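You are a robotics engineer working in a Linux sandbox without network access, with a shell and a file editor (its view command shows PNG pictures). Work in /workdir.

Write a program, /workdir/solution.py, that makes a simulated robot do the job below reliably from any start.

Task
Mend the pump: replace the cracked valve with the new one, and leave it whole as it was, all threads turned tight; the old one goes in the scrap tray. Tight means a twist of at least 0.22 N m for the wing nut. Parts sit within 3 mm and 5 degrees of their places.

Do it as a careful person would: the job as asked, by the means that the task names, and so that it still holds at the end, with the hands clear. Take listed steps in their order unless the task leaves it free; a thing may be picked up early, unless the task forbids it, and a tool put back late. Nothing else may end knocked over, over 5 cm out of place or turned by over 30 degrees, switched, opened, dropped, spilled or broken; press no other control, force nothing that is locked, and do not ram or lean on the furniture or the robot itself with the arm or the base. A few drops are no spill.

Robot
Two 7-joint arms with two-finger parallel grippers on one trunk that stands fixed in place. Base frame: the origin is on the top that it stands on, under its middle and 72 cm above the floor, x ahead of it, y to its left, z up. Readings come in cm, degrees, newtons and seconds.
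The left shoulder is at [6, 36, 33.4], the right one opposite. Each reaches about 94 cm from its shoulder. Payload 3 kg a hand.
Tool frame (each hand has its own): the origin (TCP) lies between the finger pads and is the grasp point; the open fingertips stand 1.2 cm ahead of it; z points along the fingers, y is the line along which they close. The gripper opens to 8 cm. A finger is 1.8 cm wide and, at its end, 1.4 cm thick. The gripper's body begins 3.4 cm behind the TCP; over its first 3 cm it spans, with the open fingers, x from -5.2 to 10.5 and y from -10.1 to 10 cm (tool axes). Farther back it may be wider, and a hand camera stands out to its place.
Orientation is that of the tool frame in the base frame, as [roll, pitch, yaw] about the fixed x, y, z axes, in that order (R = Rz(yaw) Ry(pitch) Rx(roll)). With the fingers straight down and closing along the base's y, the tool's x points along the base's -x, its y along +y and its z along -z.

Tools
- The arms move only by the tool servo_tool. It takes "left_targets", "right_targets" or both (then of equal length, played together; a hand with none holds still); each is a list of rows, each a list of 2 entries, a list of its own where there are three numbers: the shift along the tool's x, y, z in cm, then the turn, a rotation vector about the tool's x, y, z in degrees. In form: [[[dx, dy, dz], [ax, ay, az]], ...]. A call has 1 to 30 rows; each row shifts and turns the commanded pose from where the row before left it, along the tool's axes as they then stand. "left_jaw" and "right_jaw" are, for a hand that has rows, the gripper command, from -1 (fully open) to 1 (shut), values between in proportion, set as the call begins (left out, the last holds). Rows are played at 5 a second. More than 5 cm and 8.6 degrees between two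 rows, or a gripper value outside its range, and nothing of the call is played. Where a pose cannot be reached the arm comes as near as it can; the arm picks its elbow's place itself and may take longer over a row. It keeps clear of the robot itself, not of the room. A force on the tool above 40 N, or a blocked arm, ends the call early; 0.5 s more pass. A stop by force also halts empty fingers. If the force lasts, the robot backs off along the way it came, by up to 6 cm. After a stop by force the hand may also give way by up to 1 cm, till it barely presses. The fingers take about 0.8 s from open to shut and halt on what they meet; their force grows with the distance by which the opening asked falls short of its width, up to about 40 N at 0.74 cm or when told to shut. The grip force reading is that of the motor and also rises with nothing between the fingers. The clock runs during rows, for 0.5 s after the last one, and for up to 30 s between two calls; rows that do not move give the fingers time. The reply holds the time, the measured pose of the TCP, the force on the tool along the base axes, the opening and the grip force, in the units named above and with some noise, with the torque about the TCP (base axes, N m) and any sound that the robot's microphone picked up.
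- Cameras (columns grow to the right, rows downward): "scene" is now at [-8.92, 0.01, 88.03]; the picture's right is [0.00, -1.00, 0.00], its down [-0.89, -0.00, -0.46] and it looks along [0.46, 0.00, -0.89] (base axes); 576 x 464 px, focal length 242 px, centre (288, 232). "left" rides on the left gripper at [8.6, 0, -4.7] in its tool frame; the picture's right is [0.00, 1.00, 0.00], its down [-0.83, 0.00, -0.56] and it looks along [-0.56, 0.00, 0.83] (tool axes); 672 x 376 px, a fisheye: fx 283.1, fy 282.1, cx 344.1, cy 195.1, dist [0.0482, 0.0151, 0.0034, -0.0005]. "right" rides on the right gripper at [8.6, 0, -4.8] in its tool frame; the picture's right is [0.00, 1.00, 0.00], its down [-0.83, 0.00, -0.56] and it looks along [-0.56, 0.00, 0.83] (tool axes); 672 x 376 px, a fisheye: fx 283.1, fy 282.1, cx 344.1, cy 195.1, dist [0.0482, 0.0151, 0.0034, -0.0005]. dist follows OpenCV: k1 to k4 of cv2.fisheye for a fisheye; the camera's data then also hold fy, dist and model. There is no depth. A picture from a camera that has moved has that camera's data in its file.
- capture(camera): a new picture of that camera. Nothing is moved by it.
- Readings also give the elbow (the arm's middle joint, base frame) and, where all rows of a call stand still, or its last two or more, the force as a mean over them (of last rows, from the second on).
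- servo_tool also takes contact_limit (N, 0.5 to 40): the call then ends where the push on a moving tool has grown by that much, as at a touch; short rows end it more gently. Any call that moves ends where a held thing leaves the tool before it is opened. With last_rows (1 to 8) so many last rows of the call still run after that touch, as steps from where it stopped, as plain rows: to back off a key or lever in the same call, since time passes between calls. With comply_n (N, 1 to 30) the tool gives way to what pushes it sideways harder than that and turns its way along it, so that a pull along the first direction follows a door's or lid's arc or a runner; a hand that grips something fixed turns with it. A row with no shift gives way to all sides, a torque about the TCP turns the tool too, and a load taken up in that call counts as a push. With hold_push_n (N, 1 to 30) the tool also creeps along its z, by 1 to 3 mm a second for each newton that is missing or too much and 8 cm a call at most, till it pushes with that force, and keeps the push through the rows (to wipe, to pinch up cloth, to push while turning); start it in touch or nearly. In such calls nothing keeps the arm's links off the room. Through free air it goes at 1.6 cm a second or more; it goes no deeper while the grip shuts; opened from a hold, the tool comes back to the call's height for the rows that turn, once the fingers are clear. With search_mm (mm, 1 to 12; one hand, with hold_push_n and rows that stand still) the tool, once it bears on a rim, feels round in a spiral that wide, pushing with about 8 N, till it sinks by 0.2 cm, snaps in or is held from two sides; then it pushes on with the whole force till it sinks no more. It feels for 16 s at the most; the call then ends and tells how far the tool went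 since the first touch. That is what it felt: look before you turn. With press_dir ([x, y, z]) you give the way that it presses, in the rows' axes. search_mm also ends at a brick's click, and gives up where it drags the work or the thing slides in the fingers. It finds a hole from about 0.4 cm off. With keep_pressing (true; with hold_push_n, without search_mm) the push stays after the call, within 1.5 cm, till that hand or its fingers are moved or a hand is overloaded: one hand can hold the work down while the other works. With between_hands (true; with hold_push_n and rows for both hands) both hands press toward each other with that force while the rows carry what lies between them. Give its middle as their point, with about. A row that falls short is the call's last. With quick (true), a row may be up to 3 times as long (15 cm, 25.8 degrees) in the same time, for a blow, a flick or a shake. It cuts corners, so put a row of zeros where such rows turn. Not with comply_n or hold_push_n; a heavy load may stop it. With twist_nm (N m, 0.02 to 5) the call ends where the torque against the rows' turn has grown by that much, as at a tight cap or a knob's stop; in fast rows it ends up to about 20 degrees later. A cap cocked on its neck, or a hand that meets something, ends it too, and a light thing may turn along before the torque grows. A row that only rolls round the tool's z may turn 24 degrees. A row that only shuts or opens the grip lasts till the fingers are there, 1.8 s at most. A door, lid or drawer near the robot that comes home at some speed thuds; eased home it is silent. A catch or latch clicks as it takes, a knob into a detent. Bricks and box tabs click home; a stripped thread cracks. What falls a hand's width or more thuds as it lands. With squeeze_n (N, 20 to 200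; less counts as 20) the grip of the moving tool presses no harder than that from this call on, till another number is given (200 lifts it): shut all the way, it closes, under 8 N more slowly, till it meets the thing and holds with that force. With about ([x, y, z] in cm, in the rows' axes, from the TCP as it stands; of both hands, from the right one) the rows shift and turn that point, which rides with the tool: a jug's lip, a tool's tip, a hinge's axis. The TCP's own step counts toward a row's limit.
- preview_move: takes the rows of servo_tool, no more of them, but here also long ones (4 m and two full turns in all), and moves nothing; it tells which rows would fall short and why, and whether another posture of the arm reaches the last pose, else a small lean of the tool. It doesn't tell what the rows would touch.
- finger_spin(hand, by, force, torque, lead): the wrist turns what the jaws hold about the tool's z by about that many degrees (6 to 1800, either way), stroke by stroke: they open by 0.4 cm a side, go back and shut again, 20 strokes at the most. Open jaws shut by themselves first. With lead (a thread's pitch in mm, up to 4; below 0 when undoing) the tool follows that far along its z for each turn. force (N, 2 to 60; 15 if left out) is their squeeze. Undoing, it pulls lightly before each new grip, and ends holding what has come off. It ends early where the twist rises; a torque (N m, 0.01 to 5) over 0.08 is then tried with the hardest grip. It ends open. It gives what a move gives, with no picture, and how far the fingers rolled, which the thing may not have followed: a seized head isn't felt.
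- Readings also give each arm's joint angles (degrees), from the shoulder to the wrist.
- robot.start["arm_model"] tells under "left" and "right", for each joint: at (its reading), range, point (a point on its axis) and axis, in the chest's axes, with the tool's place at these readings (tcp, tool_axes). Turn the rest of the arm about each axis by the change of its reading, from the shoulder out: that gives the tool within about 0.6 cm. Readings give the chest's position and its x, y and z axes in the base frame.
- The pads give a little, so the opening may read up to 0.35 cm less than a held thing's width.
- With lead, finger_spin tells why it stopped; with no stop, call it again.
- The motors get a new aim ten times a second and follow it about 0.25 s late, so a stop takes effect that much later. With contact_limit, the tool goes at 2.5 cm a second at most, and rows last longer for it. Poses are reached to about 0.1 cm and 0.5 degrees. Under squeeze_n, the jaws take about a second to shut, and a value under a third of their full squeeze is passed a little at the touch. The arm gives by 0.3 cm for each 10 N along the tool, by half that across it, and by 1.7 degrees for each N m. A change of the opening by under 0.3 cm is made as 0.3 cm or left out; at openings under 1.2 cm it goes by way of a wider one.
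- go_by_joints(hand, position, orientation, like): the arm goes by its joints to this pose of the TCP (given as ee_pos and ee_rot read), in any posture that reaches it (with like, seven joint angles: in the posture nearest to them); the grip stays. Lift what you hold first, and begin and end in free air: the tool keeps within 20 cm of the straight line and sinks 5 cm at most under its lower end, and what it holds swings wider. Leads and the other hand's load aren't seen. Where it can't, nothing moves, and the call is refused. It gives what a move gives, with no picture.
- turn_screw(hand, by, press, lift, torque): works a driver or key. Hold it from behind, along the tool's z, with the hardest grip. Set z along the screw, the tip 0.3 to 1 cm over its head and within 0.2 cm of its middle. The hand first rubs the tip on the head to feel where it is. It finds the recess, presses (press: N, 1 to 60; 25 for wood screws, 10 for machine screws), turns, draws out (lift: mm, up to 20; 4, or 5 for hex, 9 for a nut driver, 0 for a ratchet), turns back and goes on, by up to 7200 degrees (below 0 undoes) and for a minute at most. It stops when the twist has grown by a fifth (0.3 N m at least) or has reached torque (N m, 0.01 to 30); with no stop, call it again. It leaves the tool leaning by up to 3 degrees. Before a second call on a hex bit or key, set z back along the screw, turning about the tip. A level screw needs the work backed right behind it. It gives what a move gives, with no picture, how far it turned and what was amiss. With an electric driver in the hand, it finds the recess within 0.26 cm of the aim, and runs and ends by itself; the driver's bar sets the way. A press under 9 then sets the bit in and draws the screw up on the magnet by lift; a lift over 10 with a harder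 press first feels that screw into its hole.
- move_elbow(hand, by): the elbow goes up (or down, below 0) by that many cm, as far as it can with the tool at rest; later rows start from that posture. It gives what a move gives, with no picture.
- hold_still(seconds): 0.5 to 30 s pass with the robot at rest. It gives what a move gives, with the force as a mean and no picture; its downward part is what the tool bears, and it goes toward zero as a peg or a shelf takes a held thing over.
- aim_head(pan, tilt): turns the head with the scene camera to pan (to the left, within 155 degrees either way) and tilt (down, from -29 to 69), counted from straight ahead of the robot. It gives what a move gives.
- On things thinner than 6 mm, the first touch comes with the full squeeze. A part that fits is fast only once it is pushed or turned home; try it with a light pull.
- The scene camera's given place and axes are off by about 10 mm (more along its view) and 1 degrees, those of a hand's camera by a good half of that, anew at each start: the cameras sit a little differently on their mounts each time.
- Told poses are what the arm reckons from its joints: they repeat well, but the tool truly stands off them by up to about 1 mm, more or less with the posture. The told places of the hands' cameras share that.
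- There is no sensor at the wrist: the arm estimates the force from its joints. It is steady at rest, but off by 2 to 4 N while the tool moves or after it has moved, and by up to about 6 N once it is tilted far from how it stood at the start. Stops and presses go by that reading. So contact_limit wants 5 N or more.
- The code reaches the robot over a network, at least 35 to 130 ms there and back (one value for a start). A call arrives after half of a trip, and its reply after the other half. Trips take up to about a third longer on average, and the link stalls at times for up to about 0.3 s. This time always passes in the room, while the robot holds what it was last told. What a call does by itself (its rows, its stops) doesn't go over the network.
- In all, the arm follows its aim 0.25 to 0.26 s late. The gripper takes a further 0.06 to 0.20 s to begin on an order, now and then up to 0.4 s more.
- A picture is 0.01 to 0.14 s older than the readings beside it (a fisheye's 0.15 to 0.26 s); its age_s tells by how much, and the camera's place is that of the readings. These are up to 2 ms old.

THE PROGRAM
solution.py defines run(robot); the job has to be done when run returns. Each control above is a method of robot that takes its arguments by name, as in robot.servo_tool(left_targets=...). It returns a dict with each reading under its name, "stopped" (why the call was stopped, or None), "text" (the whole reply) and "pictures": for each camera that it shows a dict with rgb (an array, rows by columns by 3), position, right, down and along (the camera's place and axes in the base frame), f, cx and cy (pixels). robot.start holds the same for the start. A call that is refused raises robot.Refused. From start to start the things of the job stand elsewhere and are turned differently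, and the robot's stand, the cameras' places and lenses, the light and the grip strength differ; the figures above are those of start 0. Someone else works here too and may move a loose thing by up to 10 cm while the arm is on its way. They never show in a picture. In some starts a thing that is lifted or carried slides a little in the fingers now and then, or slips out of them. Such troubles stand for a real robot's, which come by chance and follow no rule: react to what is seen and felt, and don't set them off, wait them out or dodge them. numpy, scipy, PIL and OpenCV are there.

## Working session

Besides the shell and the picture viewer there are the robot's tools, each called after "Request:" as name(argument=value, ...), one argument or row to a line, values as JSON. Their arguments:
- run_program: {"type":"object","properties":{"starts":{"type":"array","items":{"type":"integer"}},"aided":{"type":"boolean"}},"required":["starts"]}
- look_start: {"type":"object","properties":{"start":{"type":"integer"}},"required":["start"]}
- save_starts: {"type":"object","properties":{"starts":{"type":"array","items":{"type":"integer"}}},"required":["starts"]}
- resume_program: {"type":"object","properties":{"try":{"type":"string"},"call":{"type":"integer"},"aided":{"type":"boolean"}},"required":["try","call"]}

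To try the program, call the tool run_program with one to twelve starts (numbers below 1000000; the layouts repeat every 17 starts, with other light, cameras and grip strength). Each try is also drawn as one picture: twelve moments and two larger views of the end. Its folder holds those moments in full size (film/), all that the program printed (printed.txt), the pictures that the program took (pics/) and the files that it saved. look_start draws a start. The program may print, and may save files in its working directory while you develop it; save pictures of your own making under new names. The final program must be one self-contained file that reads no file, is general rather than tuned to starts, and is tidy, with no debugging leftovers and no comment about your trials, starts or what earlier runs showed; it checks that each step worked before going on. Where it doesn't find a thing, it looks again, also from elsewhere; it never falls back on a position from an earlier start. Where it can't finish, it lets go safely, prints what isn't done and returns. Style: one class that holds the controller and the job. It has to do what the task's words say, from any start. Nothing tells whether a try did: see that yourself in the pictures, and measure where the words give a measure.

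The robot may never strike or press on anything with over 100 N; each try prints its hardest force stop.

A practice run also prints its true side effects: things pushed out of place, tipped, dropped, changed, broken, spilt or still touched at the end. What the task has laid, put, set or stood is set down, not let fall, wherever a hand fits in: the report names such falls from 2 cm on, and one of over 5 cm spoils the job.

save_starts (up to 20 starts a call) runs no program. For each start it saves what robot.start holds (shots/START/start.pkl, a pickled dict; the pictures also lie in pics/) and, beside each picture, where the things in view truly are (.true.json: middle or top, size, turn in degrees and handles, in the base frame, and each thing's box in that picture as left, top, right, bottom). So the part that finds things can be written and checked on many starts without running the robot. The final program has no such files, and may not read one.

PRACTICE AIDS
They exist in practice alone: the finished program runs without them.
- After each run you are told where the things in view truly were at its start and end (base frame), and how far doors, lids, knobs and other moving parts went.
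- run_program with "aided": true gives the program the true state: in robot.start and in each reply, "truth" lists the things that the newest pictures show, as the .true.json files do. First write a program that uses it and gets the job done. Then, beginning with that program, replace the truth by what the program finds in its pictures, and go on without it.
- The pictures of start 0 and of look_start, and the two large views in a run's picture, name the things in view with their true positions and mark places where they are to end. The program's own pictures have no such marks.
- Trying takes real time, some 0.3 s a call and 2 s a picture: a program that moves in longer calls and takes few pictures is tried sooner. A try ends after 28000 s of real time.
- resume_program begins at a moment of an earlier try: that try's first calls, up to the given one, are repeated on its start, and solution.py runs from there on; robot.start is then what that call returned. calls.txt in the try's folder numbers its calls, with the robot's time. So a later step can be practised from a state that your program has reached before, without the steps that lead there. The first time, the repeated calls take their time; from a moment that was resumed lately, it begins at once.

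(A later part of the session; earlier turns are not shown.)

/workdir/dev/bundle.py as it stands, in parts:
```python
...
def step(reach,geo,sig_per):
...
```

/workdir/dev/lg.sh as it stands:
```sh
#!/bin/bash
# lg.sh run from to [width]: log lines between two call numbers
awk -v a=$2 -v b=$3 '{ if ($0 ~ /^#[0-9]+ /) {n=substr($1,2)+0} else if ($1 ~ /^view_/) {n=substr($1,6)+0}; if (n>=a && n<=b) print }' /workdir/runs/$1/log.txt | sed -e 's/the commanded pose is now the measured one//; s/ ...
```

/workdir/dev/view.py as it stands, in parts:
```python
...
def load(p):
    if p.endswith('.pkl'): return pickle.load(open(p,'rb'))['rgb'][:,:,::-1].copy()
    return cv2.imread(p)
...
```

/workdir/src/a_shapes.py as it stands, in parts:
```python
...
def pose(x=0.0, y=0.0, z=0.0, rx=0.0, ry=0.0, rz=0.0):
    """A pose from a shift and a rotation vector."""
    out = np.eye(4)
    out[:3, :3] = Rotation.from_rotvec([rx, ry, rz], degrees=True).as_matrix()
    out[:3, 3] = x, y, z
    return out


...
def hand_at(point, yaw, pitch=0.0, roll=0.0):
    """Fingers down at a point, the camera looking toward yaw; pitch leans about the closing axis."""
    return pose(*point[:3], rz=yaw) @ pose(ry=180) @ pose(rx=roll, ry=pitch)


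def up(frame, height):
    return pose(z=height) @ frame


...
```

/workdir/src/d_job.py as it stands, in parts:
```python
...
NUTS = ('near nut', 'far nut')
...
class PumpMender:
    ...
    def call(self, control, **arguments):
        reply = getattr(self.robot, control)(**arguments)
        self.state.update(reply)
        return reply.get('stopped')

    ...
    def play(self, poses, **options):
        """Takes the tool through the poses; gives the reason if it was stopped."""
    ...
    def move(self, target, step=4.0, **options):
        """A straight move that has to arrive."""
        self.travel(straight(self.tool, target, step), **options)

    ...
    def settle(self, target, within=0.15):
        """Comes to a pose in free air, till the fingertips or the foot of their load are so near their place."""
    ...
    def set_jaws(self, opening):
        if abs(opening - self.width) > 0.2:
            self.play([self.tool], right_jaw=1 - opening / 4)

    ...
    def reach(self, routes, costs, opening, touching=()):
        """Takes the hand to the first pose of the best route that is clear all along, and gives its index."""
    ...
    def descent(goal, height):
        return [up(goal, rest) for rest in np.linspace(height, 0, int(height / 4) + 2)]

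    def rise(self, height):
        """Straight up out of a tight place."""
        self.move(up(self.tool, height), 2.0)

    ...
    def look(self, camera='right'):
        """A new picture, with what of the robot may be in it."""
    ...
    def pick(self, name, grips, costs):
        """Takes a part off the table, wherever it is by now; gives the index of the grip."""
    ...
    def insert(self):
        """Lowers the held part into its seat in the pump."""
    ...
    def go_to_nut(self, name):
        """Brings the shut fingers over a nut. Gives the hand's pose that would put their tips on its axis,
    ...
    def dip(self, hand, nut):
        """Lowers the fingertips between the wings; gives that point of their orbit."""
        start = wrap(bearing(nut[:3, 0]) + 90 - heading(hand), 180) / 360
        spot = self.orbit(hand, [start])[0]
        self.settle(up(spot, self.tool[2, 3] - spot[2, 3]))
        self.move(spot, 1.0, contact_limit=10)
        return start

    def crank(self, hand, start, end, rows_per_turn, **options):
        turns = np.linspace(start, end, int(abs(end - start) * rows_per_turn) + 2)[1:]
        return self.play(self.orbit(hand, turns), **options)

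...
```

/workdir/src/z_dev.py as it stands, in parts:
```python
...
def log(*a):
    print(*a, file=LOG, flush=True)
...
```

```bash
cd /workdir; ls runs/014_start11/snap*; dev/lg.sh 014_start11 226 300 230
```

```text
runs/014_start11/snap_0.pkl
runs/014_start11/snap_128.pkl
runs/014_start11/snap_149.pkl
runs/014_start11/snap_174.pkl
runs/014_start11/snap_19.pkl
runs/014_start11/snap_199.pkl
runs/014_start11/snap_226.pkl
runs/014_start11/snap_285.pkl
runs/014_start11/snap_342.pkl
runs/014_start11/snap_374.pkl
runs/014_start11/snap_44.pkl
runs/014_start11/snap_87.pkl
 view_226 right new[17.0,15.1,6.1]/15/0 barrel[14.0,15.1,12.7]/-90/0 plunger[37.9,-41.1,8.1]/-91/0 nut[38.0,6.8,1.2]/88/0 nut[34.2,-0.1,1.2]/166/0 cra[9.5,-21.2,1.5]/-126/0
 pump [16.9 15.06 -0. 0.01 -0. 90.12] 
 locate barrel span (0,0,0.9) -> [16.92 15.1 5.36 0.1 0.23 89.99] score 0.45 share 0.74 cpu 0.1
=== put in the near nut (snap_226) t=306.4 cpu=26
#228 310.5 reach<pick 15 {'right_jaw': 0.2} p[34.16,0.02,7.51] r[180.0,0.1,1.1] F[0.5,0.2,0.9] w3.16 g0.1 q[ 50 15 1 145 -1 20 -129] 
 reach [34.14 -0.01 1.5 ] yaw 181 lean [-0. -0.] room 2.2 of 1 cpu 0.4
 view_231 right new[17.0,15.1,6.1]/15/0 barrel[14.0,15.1,12.7]/-90/0 plunger[37.9,-41.1,8.1]/-91/0 nut[38.0,6.8,1.2]/88/0 nut[34.2,-0.1,1.2]/166/0 cra[9.5,-21.2,1.5]/-126/0
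 locate nut span (1.5,1.5,0) -> [ 34.15 -0.01 -0. 0.01 0. 165.65] score 0.47 share 0.85 cpu 0.2
#232 313.0 move<take<pick 2 p[34.16,-0.04,4.54] r[180.0,0.0,0.6] F[0.6,-0.2,0.7] w3.16 g0.1 q[ 50 20 1 144 -2 15 -128] 
#233 314.8 move<take<pick 4 {'contact_limit': 12} p[34.17,0.02,1.49] r[180.0,0.1,0.6] F[0.3,0.8,0.3] w3.16 g0.2 q[ 52 26 0 143 0 11 -129] 
#234 316.0 take<pick<install 1 {'right_jaw': 1} p[34.17,0.02,1.49] r[180.0,0.1,0.6] F[0.3,1.0,0.7] w1.6 g32.6 q[ 52 26 0 143 0 11 -129] 
#235 316.9 move<rise<pick 2 p[34.16,-0.01,4.46] r[180.0,0.1,0.6] F[0.9,0.6,-0.6] w1.6 g33.1 q[ 52 21 0 144 0 15 -128] 
#237 320.3 reach<insert 13 p[16.84,8.69,25.0] r[-179.9,0.2,0.0] F[0.5,0.5,-0.2] w1.6 g32.9 q[ 61 -9 15 142 3 47 -106] 
 reach [16.93 8.69 21.09] yaw 180 lean [ 0.01 -0.1 ] room 3.6 of 3 cpu 0.2
 view_240 right new[17.0,15.1,6.1]/15/0 barrel[14.0,15.1,12.7]/-90/0 plunger[37.9,-41.1,8.1]/-91/0 nut[38.0,6.8,1.2]/88/0 nut[16.9,8.6,24.7]/165/0 cra[9.5,-21.2,1.5]/-126/0
 load expected at [ 16.86 8.65 23.54 0.15 0.02 165.05]
 locate nut span (0,0,1.6) -> [ 16.62 8.65 23.42 2.43 -0.51 165.28] score 0.39 share 0.86 cpu 0.1
 load moved in hand by [ 0.23 0.06 -0.12 -0.16 -1.6 0.25]
 pump [16.94 15.04 -0. 0.01 0. 90.15] 
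#241 322.5 move<settle<insert 1 p[17.22,8.69,25.01] r[179.4,-1.6,0.0] F[0.0,0.1,-0.7] w1.6 g32.8 q[ 61 -9 16 141 1 47 -104] 
#242 323.5 move<insert<install 2 p[17.14,8.74,22.97] r[179.4,-1.6,0.0] F[0.3,1.2,-1.0] w1.6 g32.7 q[ 61 -6 16 142 0 44 -104] 
 view_244 right new[17.0,15.1,6.1]/15/0 barrel[14.0,15.1,12.7]/-90/0 plunger[37.9,-41.1,8.1]/-91/0 nut[38.0,6.8,1.2]/88/0 nut[17.2,8.7,22.7]/165/2 cra[9.5,-21.2,1.5]/-126/0
 load expected at [ 16.93 8.7 21.36 -0.26 -0.13 165.29]
 locate nut span (0,0,1.6) -> [ 16.98 8.71 21.37 -1.6 -0.34 165.38] score 0.39 share 0.86 cpu 0.1
 load moved in hand by [-0.05 -0.02 0.01 -0.26 0.89 0.1 ]
 pump [16.96 15.04 -0. 0.02 0.01 90.1 ] 
#245 325.6 move<settle<insert 1 p[17.18,8.64,22.5] r[179.5,-0.3,0.0] F[1.2,1.2,-0.2] w1.6 g33.6 q[ 61 -6 15 143 2 44 -105] 
#246 327.2 insert<install<go 5 {'contact_limit': 8} p[17.13,8.67,21.22] r[179.6,-0.4,0.0] F[-2.2,0.3,4.7] w1.52 g32.3 q[ 61 -4 16 143 1 41 -105] 
#247 328.6 set_jaws<let_go<insert 1 {'right_jaw': 0.2} p[17.13,8.66,21.21] r[179.5,-0.3,0.0] F[-0.1,1.2,0.7] w3.2 g0.0 q[ 61 -4 16 143 1 41 -105] 
#248 329.7 move<rise<let_go 3 p[17.13,8.66,26.12] r[179.5,-0.3,-0.1] F[-0.3,0.4,-0.2] w3.2 g0.0 q[ 61 -10 15 140 3 49 -106] 
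 view_250 right new[17.0,15.1,6.1]/15/0 barrel[14.0,15.1,12.7]/-90/0 plunger[37.9,-41.1,8.1]/-91/0 nut[38.0,6.8,1.2]/88/0 nut[17.0,8.6,20.8]/-179/0 cra[9.5,-21.2,1.5]/-126/0
 pump [16.98 15.05 -0. 0.02 0.01 90.09] 
 locate nut span (0,0,0.9) -> [ 16.99 8.61 19.67 -0.01 0.01 -178.72] score 0.51 share 0.93 cpu 0.0
#252 335.5 reach<go_to_nut 16 {'right_jaw': 0.2} p[17.03,8.64,25.51] r[-179.9,0.4,89.9] F[-0.2,0.1,0.5] w3.2 g0.0 q[ 60 -9 16 141 3 48 -196] 
 reach [14.91 6.7 21.5 ] yaw 270 lean [0. 0.] room 2.3 of 216 cpu 0.7
 view_255 right new[17.0,15.1,6.1]/15/0 barrel[14.0,15.1,12.7]/-90/0 plunger[37.9,-41.1,8.1]/-91/0 nut[38.0,6.8,1.2]/88/0 nut[17.0,8.6,20.8]/-179/0 cra[9.5,-21.2,1.5]/-126/0
 pump [17.02 15.07 -0. 0.02 0.01 89.99] 
 locate nut span (0,0,0.9) -> [ 17. 8.65 19.65 0.06 -0.02 -178.32] score 0.50 share 0.86 cpu 0.0
#256 338.1 set_jaws<go_to_nut<tighten 1 {'right_jaw': 1.0} p[17.07,8.67,25.52] r[-179.9,0.4,89.8] F[-0.1,0.3,0.5] w0.0 g24.7 q[ 60 -9 16 141 3 48 -196] 
#257 339.0 move<settle<dip 2 p[17.11,6.49,25.45] r[179.8,-0.3,90.2] F[0.4,0.2,0.6] w0.0 g24.9 q[ 60 -13 16 145 4 47 -198] 
#258 341.2 move<dip<tighten 4 {'contact_limit': 10} p[17.11,6.54,21.49] r[179.8,-0.2,90.2] F[-0.4,1.1,0.0] w0.0 g24.8 q[ 60 -8 16 147 3 41 -197] 
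#260 352.9 crank<tighten<install 30 {'contact_limit': 10} p[16.79,10.83,21.46] r[-179.8,0.2,90.0] F[-0.7,1.8,-0.1] w0.0 g25.1 q[ 58 -1 19 139 1 42 -194] 
#261 363.5 crank<tighten<install 30 {'contact_limit': 10} p[17.5,6.47,21.5] r[-179.9,0.2,89.9] F[2.8,0.4,-0.5] w0.0 g25.1 q[ 57 -8 18 147 4 41 -198] 
#262 374.2 crank<tighten<install 30 {'contact_limit': 10} p[16.47,10.92,21.44] r[-179.7,0.2,90.0] F[-0.7,0.0,1.1] w0.0 g25.1 q[ 56 -1 21 139 1 42 -193] 
#263 384.8 crank<tighten<install 30 {'contact_limit': 10} p[17.82,6.58,21.47] r[-179.9,0.2,89.9] F[2.9,2.6,0.4] w0.0 g24.4 q[ 54 -8 20 146 4 41 -199] 
#264 389.4 crank<tighten<install 30 {'contact_limit': 10} p[16.66,10.9,21.46] r[-179.8,0.2,90.0] F[0.8,0.8,0.1] w0.0 g24.9 q[ 54 -1 23 139 1 42 -194] STOP stopped in row 12 : the force on the tool changed by as much as was asked; 
 note push [ 1.2 -0.3 0.1 -0.01 0.04 -0.1 ] -0.12599310086719825 [ 16.66 10.9 21.46 127.28 127.28 -0.44]
#265 390.5 tighten<install<go 3 p[16.71,10.89,21.46] r[-179.8,0.2,90.0] F[-1.7,0.9,0.4] w0.0 g25.2 q[ 54 -1 23 139 1 42 -194] 
 note push [-1.3 -0.2 0.4 -0.04 0.06 -0.14] -0.11029377204189289 [ 16.71 10.89 21.46 127.28 127.28 -0.44]
#266 391.7 tighten<install<go 3 p[16.76,10.89,21.45] r[-179.7,0.2,90.0] F[-5.0,0.9,0.7] w0.0 g25.2 q[ 54 -1 23 139 1 42 -194] 
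 note push [-4.6 -0.2 0.7 -0.05 0.1 -0.17] -0.0664502605325645 [ 16.76 10.89 21.45 -127.23 -127.23 0.56]
#267 392.8 tighten<install<go 3 p[16.87,10.89,21.46] r[-179.7,0.2,90.0] F[-8.0,1.0,0.5] w0.0 g24.6 q[ 54 -1 23 139 1 42 -194] 
 note push [-7.6 -0.1 0.5 -0.04 0.09 -0.19] -0.019577369357360874 [ 16.87 10.89 21.46 -127.23 -127.23 0.56]
#268 394.0 tighten<install<go 3 p[17.37,10.9,21.49] r[-179.8,0.2,90.0] F[-0.6,2.9,0.7] w0.0 g25.0 q[ 54 -1 22 139 1 42 -194] 
 note push [-0.2 1.8 0.7 0.03 0.19 -0.06] -0.048811267695385935 [ 17.37 10.9 21.49 127.28 127.28 -0.44]
#269 395.1 tighten<install<go 3 p[17.46,10.88,21.49] r[-179.7,0.2,90.1] F[-2.6,4.3,0.1] w0.0 g24.4 q[ 54 -1 22 139 1 42 -195] 
 note push [-2.2 3.2 0.1 0.05 0.19 -0.09] -0.0261557792343948 [ 17.46 10.88 21.49 -127.12 -127.34 0.56]
#270 396.3 tighten<install<go 3 p[17.7,10.88,21.49] r[-179.8,0.2,90.1] F[-1.5,3.8,0.4] w0.0 g25.2 q[ 54 -1 22 139 1 42 -195] 
 note push [-1.1 2.7 0.4 -0.03 0.19 -0.06] -0.01652120178324175 [ 17.7 10.88 21.49 127.17 127.39 -0.44]
#271 397.5 tighten<install<go 3 p[17.91,10.89,21.48] r[-179.8,0.2,90.0] F[-1.5,3.5,0.0] w0.0 g25.6 q[ 54 -1 22 139 1 42 -195] 
 note push [-1.1 2.4 0. -0.04 0.26 -0.09] -0.04347575301068419 [ 17.91 10.89 21.48 127.28 127.28 -0.44]
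#272 398.6 tighten<install<go 3 p[18.17,10.9,21.5] r[-179.8,0.1,90.0] F[-0.1,5.0,-0.2] w0.0 g25.6 q[ 54 -1 22 139 1 42 -195] 
 note push [ 0.3 3.9 -0.2 0.05 0.1 -0.04] -0.0010629714531869144 [ 18.17 10.9 21.5 -127.23 -127.23 0.33]
#273 399.8 tighten<install<go 3 p[18.36,10.9,21.52] r[-179.8,0.1,90.0] F[0.0,5.9,0.3] w0.0 g24.7 q[ 53 -1 22 138 1 42 -195] 
 note push [ 0.4 4.8 0.3 -0.1 0.09 -0.04] 0.016349969759160733 [ 18.36 10.9 21.52 -127.23 -127.23 0.33]
#274 401.0 tighten<install<go 3 p[18.55,10.87,21.53] r[-179.8,0.1,90.0] F[-0.4,6.0,0.2] w0.0 g24.7 q[ 53 -1 22 138 1 42 -196] 
 note push [ 0. 4.9 0.2 0.05 0.12 -0.12] -0.043975663285106464 [ 18.55 10.87 21.53 -127.23 -127.23 0.33]
#275 402.1 tighten<install<go 3 p[18.69,10.83,21.51] r[-179.8,0.2,90.0] F[-1.5,4.4,0.5] w0.0 g25.0 q[ 53 -1 22 138 1 42 -196] 
 note push [-1.1 3.3 0.5 0.08 0.1 -0.08] -0.00019209932835677346 [ 18.69 10.83 21.51 127.28 127.28 -0.44]
#276 403.3 tighten<install<go 3 p[18.84,10.78,21.51] r[-179.7,0.2,90.0] F[-2.7,4.9,0.7] w0.0 g25.0 q[ 53 -1 22 138 1 42 -196] 
#277 404.4 tighten<install<go 3 p[18.53,11.87,21.45] r[-179.8,0.3,90.0] F[0.9,0.4,1.3] w0.0 g24.4 q[ 53 1 22 136 0 43 -194] 
#278 405.4 move<rise<tighten 2 p[18.52,11.88,25.43] r[-179.8,0.2,90.0] F[0.4,1.2,0.9] w0.0 g25.0 q[ 53 -3 22 134 2 49 -196] 
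#279 406.6 set_jaws<tighten<install 1 {'right_jaw': 0.2} p[18.52,11.89,25.46] r[-179.8,0.2,90.0] F[0.2,1.2,0.8] w3.2 g0.1 q[ 53 -3 22 134 2 49 -196] 
#281 408.7 reach<go_to_nut 5 {'right_jaw': 0.2} p[17.02,8.65,25.56] r[-179.8,0.2,90.0] F[-0.8,1.0,1.0] w3.2 g0.0 q[ 54 -10 22 141 5 48 -198] 
 reach [14.94 6.73 21.5 ] yaw 270 lean [ 0. -0.] room 2.4 of 216 cpu 0.6
 view_284 right new[17.0,15.1,6.1]/15/0 barrel[14.0,14.9,12.7]/-89/1 plunger[37.9,-41.1,8.1]/-91/0 nut[38.0,6.8,1.2]/88/0 nut[17.0,8.6,20.0]/38/0 cra[9.5,-21.2,1.5]/-126/0
 pump [17.02 15.07 -0. 0.02 0.01 89.99] same
 locate nut span (0,0,0.9) -> [ 16.99 8.66 18.86 0.11 -0.05 -141.59] score 0.31 share 0.87 cpu 0.1
#285 411.3 set_jaws<go_to_nut<tighten 1 {'right_jaw': 1.0} p[17.02,8.69,25.54] r[-179.8,0.2,90.0] F[-0.8,1.1,1.1] w0.0 g25.2 q[ 54 -10 22 141 5 48 -198] 
=== put in the far nut (snap_285) t=411.3 cpu=29
#287 418.0 reach<pick 27 {'right_jaw': 0.2} p[38.04,6.87,7.5] r[-179.8,0.0,-76.2] F[-0.1,0.4,0.5] w3.2 g0.1 q[ 51 24 2 130 -2 26 -49] 
 reach [37.95 6.83 1.5 ] yaw 104 lean [-0.01 -0.01] room 2.2 of 1 cpu 0.4
 view_290 right new[17.0,15.1,6.1]/15/0 barrel[14.0,14.9,12.7]/-89/1 plunger[37.9,-41.1,8.1]/-91/0 nut[38.0,6.8,1.2]/88/0 nut[17.0,8.6,20.0]/38/0
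 locate nut span (1.5,1.5,0) -> [37.96 6.84 -0. 0.01 -0. 87.98] score 0.55 share 0.87 cpu 0.2
#291 420.5 move<take<pick 2 p[37.96,6.82,4.52] r[179.9,0.1,-77.1] F[0.6,0.5,0.8] w3.2 g0.1 q[ 51 28 2 129 -2 23 -48] 
#292 422.2 move<take<pick 4 {'contact_limit': 12} p[37.97,6.84,1.47] r[179.9,0.1,-77.0] F[0.0,1.0,0.2] w3.2 g0.1 q[ 51 33 2 128 -3 20 -48] 
#293 423.4 take<pick<install 1 {'right_jaw': 1} p[37.97,6.84,1.48] r[179.9,0.1,-77.0] F[-0.1,1.0,0.4] w1.6 g32.6 q[ 51 33 2 128 -3 20 -48] 
#294 424.4 move<rise<pick 2 p[37.94,6.81,4.4] r[179.9,0.1,-77.0] F[0.6,1.1,-0.1] w1.6 g33.4 q[ 50 28 3 129 -3 23 -48] 
#296 428.2 reach<insert 15 p[16.98,21.48,24.96] r[180.0,-0.1,-77.0] F[0.2,1.0,-0.1] w1.6 g33.0 q[ 66 12 14 116 -4 52 -21] 
 reach [17.04 21.47 21.08] yaw 103 lean [-0.12 -0.1 ] room 3.3 of 3 cpu 0.3
 view_299 right new[17.0,15.1,6.1]/15/0 barrel[14.0,14.9,12.7]/-89/1 plunger[37.9,-41.1,8.1]/-91/0 nut[17.0,21.4,24.7]/88/0 nut[17.0,8.6,20.0]/38/0
 load expected at [16.98 21.46 23.49 -0.24 0.02 87.98]
 locate nut span (0,0,1.6) -> [16.94 21.46 23.45 0.49 -0.43 88.71] score 0.29 share 0.95 cpu 0.1
 load moved in hand by [-0. 0.04 -0.04 0.19 -0.75 0.73]
 pump [17.02 15.07 -0. 0.02 0.01 89.99] same
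#300 430.6 move<insert<install 2 p[17.09,21.54,22.92] r[179.9,-0.5,-77.6] F[-0.1,1.0,-0.1] w1.6 g32.8 q[ 66 14 14 117 -4 50 -20] 
```

```bash
cd /workdir; cat src/build.sh; ls runs/014_start11 | grep -v '^view_\|^snap_'; cat runs/014_start11/printed.txt | head -20; python3 -c "
import pickle
d=pickle.load(open('runs/014_start11/view_284.pkl','rb'))
for t in d['truth']: print(t)
" | cut -c1-420; dev/lg.sh 014_start11 300 342 170 | grep -v note
```

```text
#!/bin/sh
# build.sh [dev]
cd /workdir
cat src/a_shapes.py src/b_vision.py src/c_arm.py src/d_job.py > solution.py
[ "$1" = dev ] && cat src/z_dev.py >> solution.py
python -m py_compile solution.py && echo built $1 $(wc -l < solution.py) lines
calls.txt
film
film.png
log.txt
pics
printed.txt
solution.py
The pump is mended.
{'name': 'new valve', 'centre': [17.0, 15.1, 6.1], 'size': [5.0, 5.0, 2.1], 'yaw': 15.0, 'tilt': 0, 'foot_top_z': [5.0, 7.1]}
{'name': 'pump barrel', 'centre': [14.0, 14.9, 12.7], 'size': [15.8, 12.3, 14.5], 'yaw': -89.0, 'tilt': 1, 'foot_top_z': [5.3, 20.1]}
{'name': 'pump plunger', 'centre': [37.9, -41.1, 8.1], 'size': [7.2, 6.0, 16.1], 'yaw': -91.0, 'tilt': 0, 'foot_top_z': [0.0, 16.1]}
{'name': 'wing nut', 'centre': [38.0, 6.8, 1.2], 'size': [3.8, 1.6, 2.4], 'yaw': 88.0, 'tilt': 0, 'foot_top_z': [0.0, 2.4]}
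{'name': 'wing nut', 'centre': [17.0, 8.6, 20.0], 'size': [3.8, 1.6, 2.4], 'yaw': 38.0, 'tilt': 0, 'foot_top_z': [18.8, 21.2]}
{'name': 'cracked valve', 'centre': [9.5, -21.2, 1.5], 'size': [5.0, 5.0, 2.1], 'yaw': -126.0, 'tilt': 0, 'foot_top_z': [0.4, 2.5]}
{'name': 'scrap', 'top': [9.0, -21.0, 0.4], 'size': [11.4, 9.4], 'yaw': 0.0}
{'name': 'scrap tray', 'centre': [9.0, -21.0, 1.1], 'size': [12.0, 10.0, 2.2], 'yaw': 0.0, 'tilt': 0, 'foot_top_z': [0.0, 2.2]}
#300 430.6 move<insert<install 2 p[17.09,21.54,22.92] r[179.9,-0.5,-77.6] F[-0.1,1.0,-0.1] w1.6 g32.8 q[ 66 14 14 117 -4 50 -20] 
 view_302 right new[17.0,15.1,6.1]/15/0 barrel[14.0,14.9,12.7]/-89/1 plunger[37.9,-41.1,8.1]/-91/0 nut[17.1,21.5,22.6]/88/0 nut[17.0,8.6,20.0]/38/0
 load expected at [17.02 21.51 21.38 0.07 -0.04 88.21]
 locate nut span (0,0,1.6) -> [16.96 21.62 21.31 -0.91 -0.08 88.25] score 0.33 share 0.88 cpu 0.1
 load moved in hand by [ 0.11 0.06 -0.08 -0.66 0.6 0.04]
 pump [17.02 15.07 -0. 0.02 0.01 89.99] same
#303 432.8 move<settle<insert 1 p[17.17,21.39,22.47] r[179.5,0.0,-78.0] F[0.4,0.8,-0.3] w1.6 g33.7 q[ 66 14 14 118 -4 49 -21] 
#304 434.3 insert<install<go 5 {'contact_limit': 8} p[17.01,21.34,21.15] r[179.5,0.0,-77.9] F[-3.1,0.3,3.9] w1.52 g32.9 q[ 66 15 14 118 -4 47 -20] 
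#305 435.3 set_jaws<let_go<insert 1 {'right_jaw': 0.2} p[17.13,21.33,21.03] r[179.5,0.0,-77.9] F[-0.8,0.7,0.6] w3.24 g0.1 q[ 66 15 14 118 -4 47 -20] 
#306 436.5 move<rise<let_go 3 p[17.21,21.37,26.03] r[179.5,0.1,-78.0] F[0.0,1.5,-0.4] w3.24 g0.2 q[ 65 11 14 116 -3 54 -21] 
 view_308 right new[17.0,15.1,6.1]/15/0 barrel[14.0,14.9,12.7]/-89/1 plunger[37.9,-41.1,8.1]/-91/0 nut[17.0,21.4,20.8]/105/0 nut[17.0,8.6,20.0]/38/0
 pump [17.02 15.07 -0. 0.02 0.01 89.99] same
 locate nut span (0,0,0.9) -> [ 17.02 21.47 19.56 -0.02 -0.03 110.65] score 0.33 share 0.51 cpu 0.0
#310 439.7 reach<go_to_nut 4 {'right_jaw': 0.2} p[17.08,21.48,25.52] r[179.5,0.0,-70.1] F[0.3,1.1,-0.4] w3.24 g0.1 q[ 64 12 15 116 -3 53 -29] 
 reach [18.33 24.01 21.5 ] yaw 110 lean [-0. 0.] room 2.3 of 216 cpu 0.5
 view_313 right new[17.0,15.1,6.1]/15/0 barrel[14.0,14.9,12.7]/-89/1 plunger[37.9,-41.1,8.1]/-91/0 nut[17.0,21.4,20.8]/105/0 nut[17.0,8.6,20.0]/38/0
 pump [17.02 15.07 -0. 0.02 0.01 89.99] same
 locate nut span (0,0,0.9) -> [ 17.02 21.47 19.64 0.02 -0.03 109.82] score 0.42 share 0.58 cpu 0.1
#314 442.3 set_jaws<go_to_nut<tighten 1 {'right_jaw': 1.0} p[17.07,21.48,25.53] r[179.5,0.0,-70.2] F[0.1,1.0,-0.3] w0.0 g25.0 q[ 64 12 15 116 -3 53 -29] 
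#315 443.2 move<settle<dip 2 p[14.47,20.52,25.48] r[-179.9,-0.1,-69.7] F[0.8,0.8,-0.7] w0.0 g24.9 q[ 65 9 17 119 -4 52 -26] 
#316 445.4 move<dip<tighten 4 {'contact_limit': 10} p[14.55,20.57,21.46] r[-179.8,0.2,-70.0] F[0.2,0.7,-0.1] w0.0 g24.1 q[ 65 13 16 121 -5 46 -25] 
#318 457.1 crank<tighten<install 30 {'contact_limit': 10} p[19.51,22.58,21.49] r[-180.0,-0.2,-70.1] F[0.2,2.8,0.2] w0.0 g24.0 q[ 64 17 14 114 -6 49 -29] 
#319 467.7 crank<tighten<install 30 {'contact_limit': 10} p[14.67,20.29,21.5] r[-180.0,-0.3,-70.1] F[0.8,-2.3,0.7] w0.0 g24.5 q[ 64 13 18 121 -6 47 -25] 
#320 478.4 crank<tighten<install 30 {'contact_limit': 10} p[19.47,22.82,21.48] r[-180.0,-0.2,-70.2] F[0.2,1.8,0.7] w0.0 g24.7 q[ 62 18 15 114 -6 49 -28] 
#321 482.5 crank<tighten<install 30 {'contact_limit': 10} p[14.99,19.64,21.51] r[180.0,-0.2,-70.0] F[0.7,-0.3,-0.5] w0.0 g24.7 q[ 63 12 18 123 -5 47 -26] STOP stopped in 
#322 483.7 tighten<install<go 3 p[14.88,19.73,21.51] r[180.0,-0.2,-70.0] F[1.0,0.0,-0.7] w0.0 g24.7 q[ 63 12 18 122 -5 47 -25] 
#323 484.9 tighten<install<go 3 p[14.88,19.85,21.53] r[-180.0,-0.3,-70.2] F[1.8,-3.2,0.9] w0.0 g24.5 q[ 64 12 18 122 -5 47 -25] 
#324 486.0 tighten<install<go 3 p[14.85,19.95,21.52] r[180.0,-0.5,-70.3] F[2.8,-6.0,1.7] w0.0 g24.4 q[ 64 12 18 122 -5 47 -25] 
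#325 487.2 tighten<install<go 3 p[14.83,20.04,21.53] r[180.0,-0.5,-70.4] F[4.2,-7.4,2.3] w0.0 g23.9 q[ 64 12 18 122 -6 47 -25] 
#326 488.3 tighten<install<go 3 p[14.81,20.25,21.54] r[180.0,-0.5,-70.4] F[4.6,-8.8,2.4] w0.0 g24.2 q[ 64 13 18 121 -6 48 -24] 
#327 489.5 tighten<install<go 3 p[14.83,20.38,21.52] r[180.0,-0.6,-70.5] F[6.6,-9.5,2.2] w0.0 g24.8 q[ 64 13 18 121 -6 48 -24] 
#328 490.7 tighten<install<go 3 p[14.64,20.6,21.46] r[180.0,-0.5,-70.4] F[4.3,-7.2,0.9] w0.0 g24.7 q[ 64 13 18 120 -6 48 -24] 
#329 491.8 tighten<install<go 3 p[14.61,20.77,21.46] r[180.0,-0.5,-70.4] F[3.7,-8.3,1.2] w0.0 g24.5 q[ 64 14 18 120 -6 48 -24] 
#330 493.0 tighten<install<go 3 p[14.38,21.07,21.45] r[179.9,-0.4,-70.2] F[2.4,-4.5,-0.2] w0.0 g24.4 q[ 64 14 18 120 -6 48 -24] 
#331 494.1 tighten<install<go 3 p[14.29,21.4,21.53] r[180.0,-0.3,-70.1] F[0.6,-1.1,-0.9] w0.0 g24.8 q[ 64 14 18 119 -6 48 -24] 
#332 495.3 tighten<install<go 3 p[14.24,21.62,21.54] r[180.0,-0.2,-70.1] F[0.7,-1.1,-0.4] w0.0 g24.3 q[ 64 15 18 118 -6 48 -24] 
#333 496.5 tighten<install<go 3 p[14.19,21.76,21.52] r[180.0,-0.3,-70.1] F[0.2,-2.3,-0.9] w0.0 g24.9 q[ 64 15 18 118 -6 48 -24] 
#334 497.6 tighten<install<go 3 p[14.55,20.56,21.53] r[180.0,-0.2,-70.1] F[1.3,0.8,-0.2] w0.0 g24.3 q[ 64 13 18 121 -6 47 -25] 
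#335 498.6 move<rise<tighten 2 p[14.5,20.53,25.51] r[180.0,-0.2,-70.0] F[-0.3,0.0,-0.6] w0.0 g24.3 q[ 63 10 19 119 -4 52 -26] 
#336 499.7 set_jaws<tighten<install 1 {'right_jaw': 0.2} p[14.51,20.53,25.5] r[180.0,-0.2,-70.0] F[-0.3,0.1,-0.6] w3.2 g0.0 q[ 63 10 19 119 -4 52 -26] 
#338 501.9 reach<go_to_nut 5 {'right_jaw': 0.2} p[17.09,21.5,25.57] r[179.8,0.2,-70.4] F[0.6,-0.2,1.4] w3.2 g0.0 q[ 61 12 19 116 -4 53 -28] 
 reach [18.33 24.01 21.5 ] yaw 110 lean [-0. 0.] room 2.3 of 216 cpu 0.5
 view_341 right new[17.0,15.1,6.1]/15/0 barrel[14.0,15.0,12.7]/-91/1 plunger[37.9,-41.1,8.1]/-91/0 nut[17.0,21.4,20.2]/144/0 nut[17.0,8.6,20.1]/38/0
 pump [17.04 15.02 -0. 0.02 0.01 89.99] 
 locate nut span (0,0,0.9) -> [ 16.97 21.4 19.04 -0.16 -0.16 142.6 ] score 0.32 share 0.80 cpu 0.1
#342 504.4 set_jaws<go_to_nut<tighten 1 {'right_jaw': 1.0} p[17.09,21.5,25.53] r[179.8,0.2,-70.4] F[0.6,-0.1,1.0] w0.0 g25.8 q[ 61 12 19 116 -4 53 -28] 
=== put in the plunger (snap_342) t=504.4 cpu=33
```

```bash
cd /workdir; cat > src/build.sh <<'E'
#!/bin/sh
# build.sh [dev [experiment.py]]
cd /workdir
cat src/a_shapes.py src/b_vision.py src/c_arm.py src/d_job.py > solution.py
[ "$1" = dev ] && cat src/z_dev.py >> solution.py
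[ -n "$2" ] && cat "$2" >> solution.py
python -m py_compile solution.py && echo built $1 $(wc -l < solution.py) lines
E
cat > dev/exp1.py <<'E'

class Dev(Dev):
    def run_down(s, name, z):
        hand, nut = s.go_to_nut(name)
        start = s.dip(hand, nut)
        s.crank(hand, start, start - (nut[2, 3] - z) / 0.125 - 0.15, 15)
        s.rise(4.0); s.set_jaws(3.2)
        s.look()
    def twist_test(s, name, limit):
        hand, nut = s.go_to_nut(name); s.set_jaws(3.2)
        yaws = [0, 180, 20, 200, -20, 160]
        grips = [hand_at((0, 0, 1.5), y) for y in yaws]
        i = s.reach([s.descent(nut @ g, 4) for g in grips], range(6), 3.2, s.fitted)
        s.settle(up(nut @ grips[i], 4)); s.move(nut @ grips[i], 1.0, contact_limit=12)
        s.play([s.tool], right_jaw=1)
        s.call('hold_still', seconds=0.5); t0 = s.state['right_ft_torque']; log('   T0', t0)
        for k in range(12):
            s.play([s.tool @ pose(rz=6)] * 3)
            s.call('capture', camera='right')
            tr = [t for t in s.state['truth'] if t['name'] in ('wing nut', 'pump barrel')]
            log('   T', s.state['right_ft_torque'], [(t['centre'], t['yaw']) for t in tr])
            if s.state['right_ft_torque'][2] - t0[2] > limit: break
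        s.set_jaws(3.2); s.rise(4); s.look()
    def exp(s):
        for name in NUTS:
            s.pick(name, [s.pump_grips[name]], [0]); s.insert(); s.run_down(name, 19.0)
        for _ in range(3):
            for name in NUTS:
                try: s.twist_test(name, 0.45)
                except RuntimeError as e: log('!!', e)
    def steps(s): return [('exp', s.exp)]
    def attempt(s, what, step): step(); return True
E
src/build.sh dev dev/exp1.py; echo /workdir/runs/014_start11/snap_226.pkl > dev/resume.txt; sed -n 225,229p runs/014_start11/calls.txt | cut -c1-150
```

```text
built dev 1287 lines
225 306.4 s hold_still
226 306.4 s capture
227 307.0 s preview_move
228 310.5 s servo_tool
229 310.6 s preview_move
```

Request:
resume_program(
  try="runs/014_start11",
  call=226,
  aided=true,
)

```text
start 11: the program ran to its end; ended at 617 s after 306 calls; force stops 0; side effects: none; picture: runs/015_start11/film.png
truly, at the start (base frame, cm): new valve middle [17.6, -2.7, 1.1], turned -81.0 degrees; pump barrel middle [13.9, 15.0, 12.6], turned -90.0 degrees; pump plunger middle [17.0, 15.0, 17.9], turned -90.0 degrees; wing nut middle [17.0, 21.4, 20.1], turned -90.0 degrees; wing nut middle [17.0, 8.6, 20.1], turned -90.0 degrees; scrap top [9.0, -21.0, 0.4], turned 0.0 degrees; leaflet middle [36.2, 50.6, 13.3], turned -75.0 degrees
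truly, at the end (base frame, cm): new valve middle [17.0, 15.1, 6.1], turned 15.0 degrees; pump barrel middle [14.0, 15.1, 12.7], turned -90.0 degrees; pump plunger middle [37.9, -41.1, 8.1], turned -91.0 degrees; wing nut middle [17.0, 21.4, 20.2], turned -59.0 degrees; wing nut middle [17.0, 8.6, 20.1], turned -103.0 degrees; cracked valve middle [9.5, -21.2, 1.5], turned -126.0 degrees; scrap top [9.0, -21.0, 0.4], turned 0.0 degrees; leaflet middle [36.2, 50.6, 13.3], turned -75.0 degrees
The pump is mended.
```

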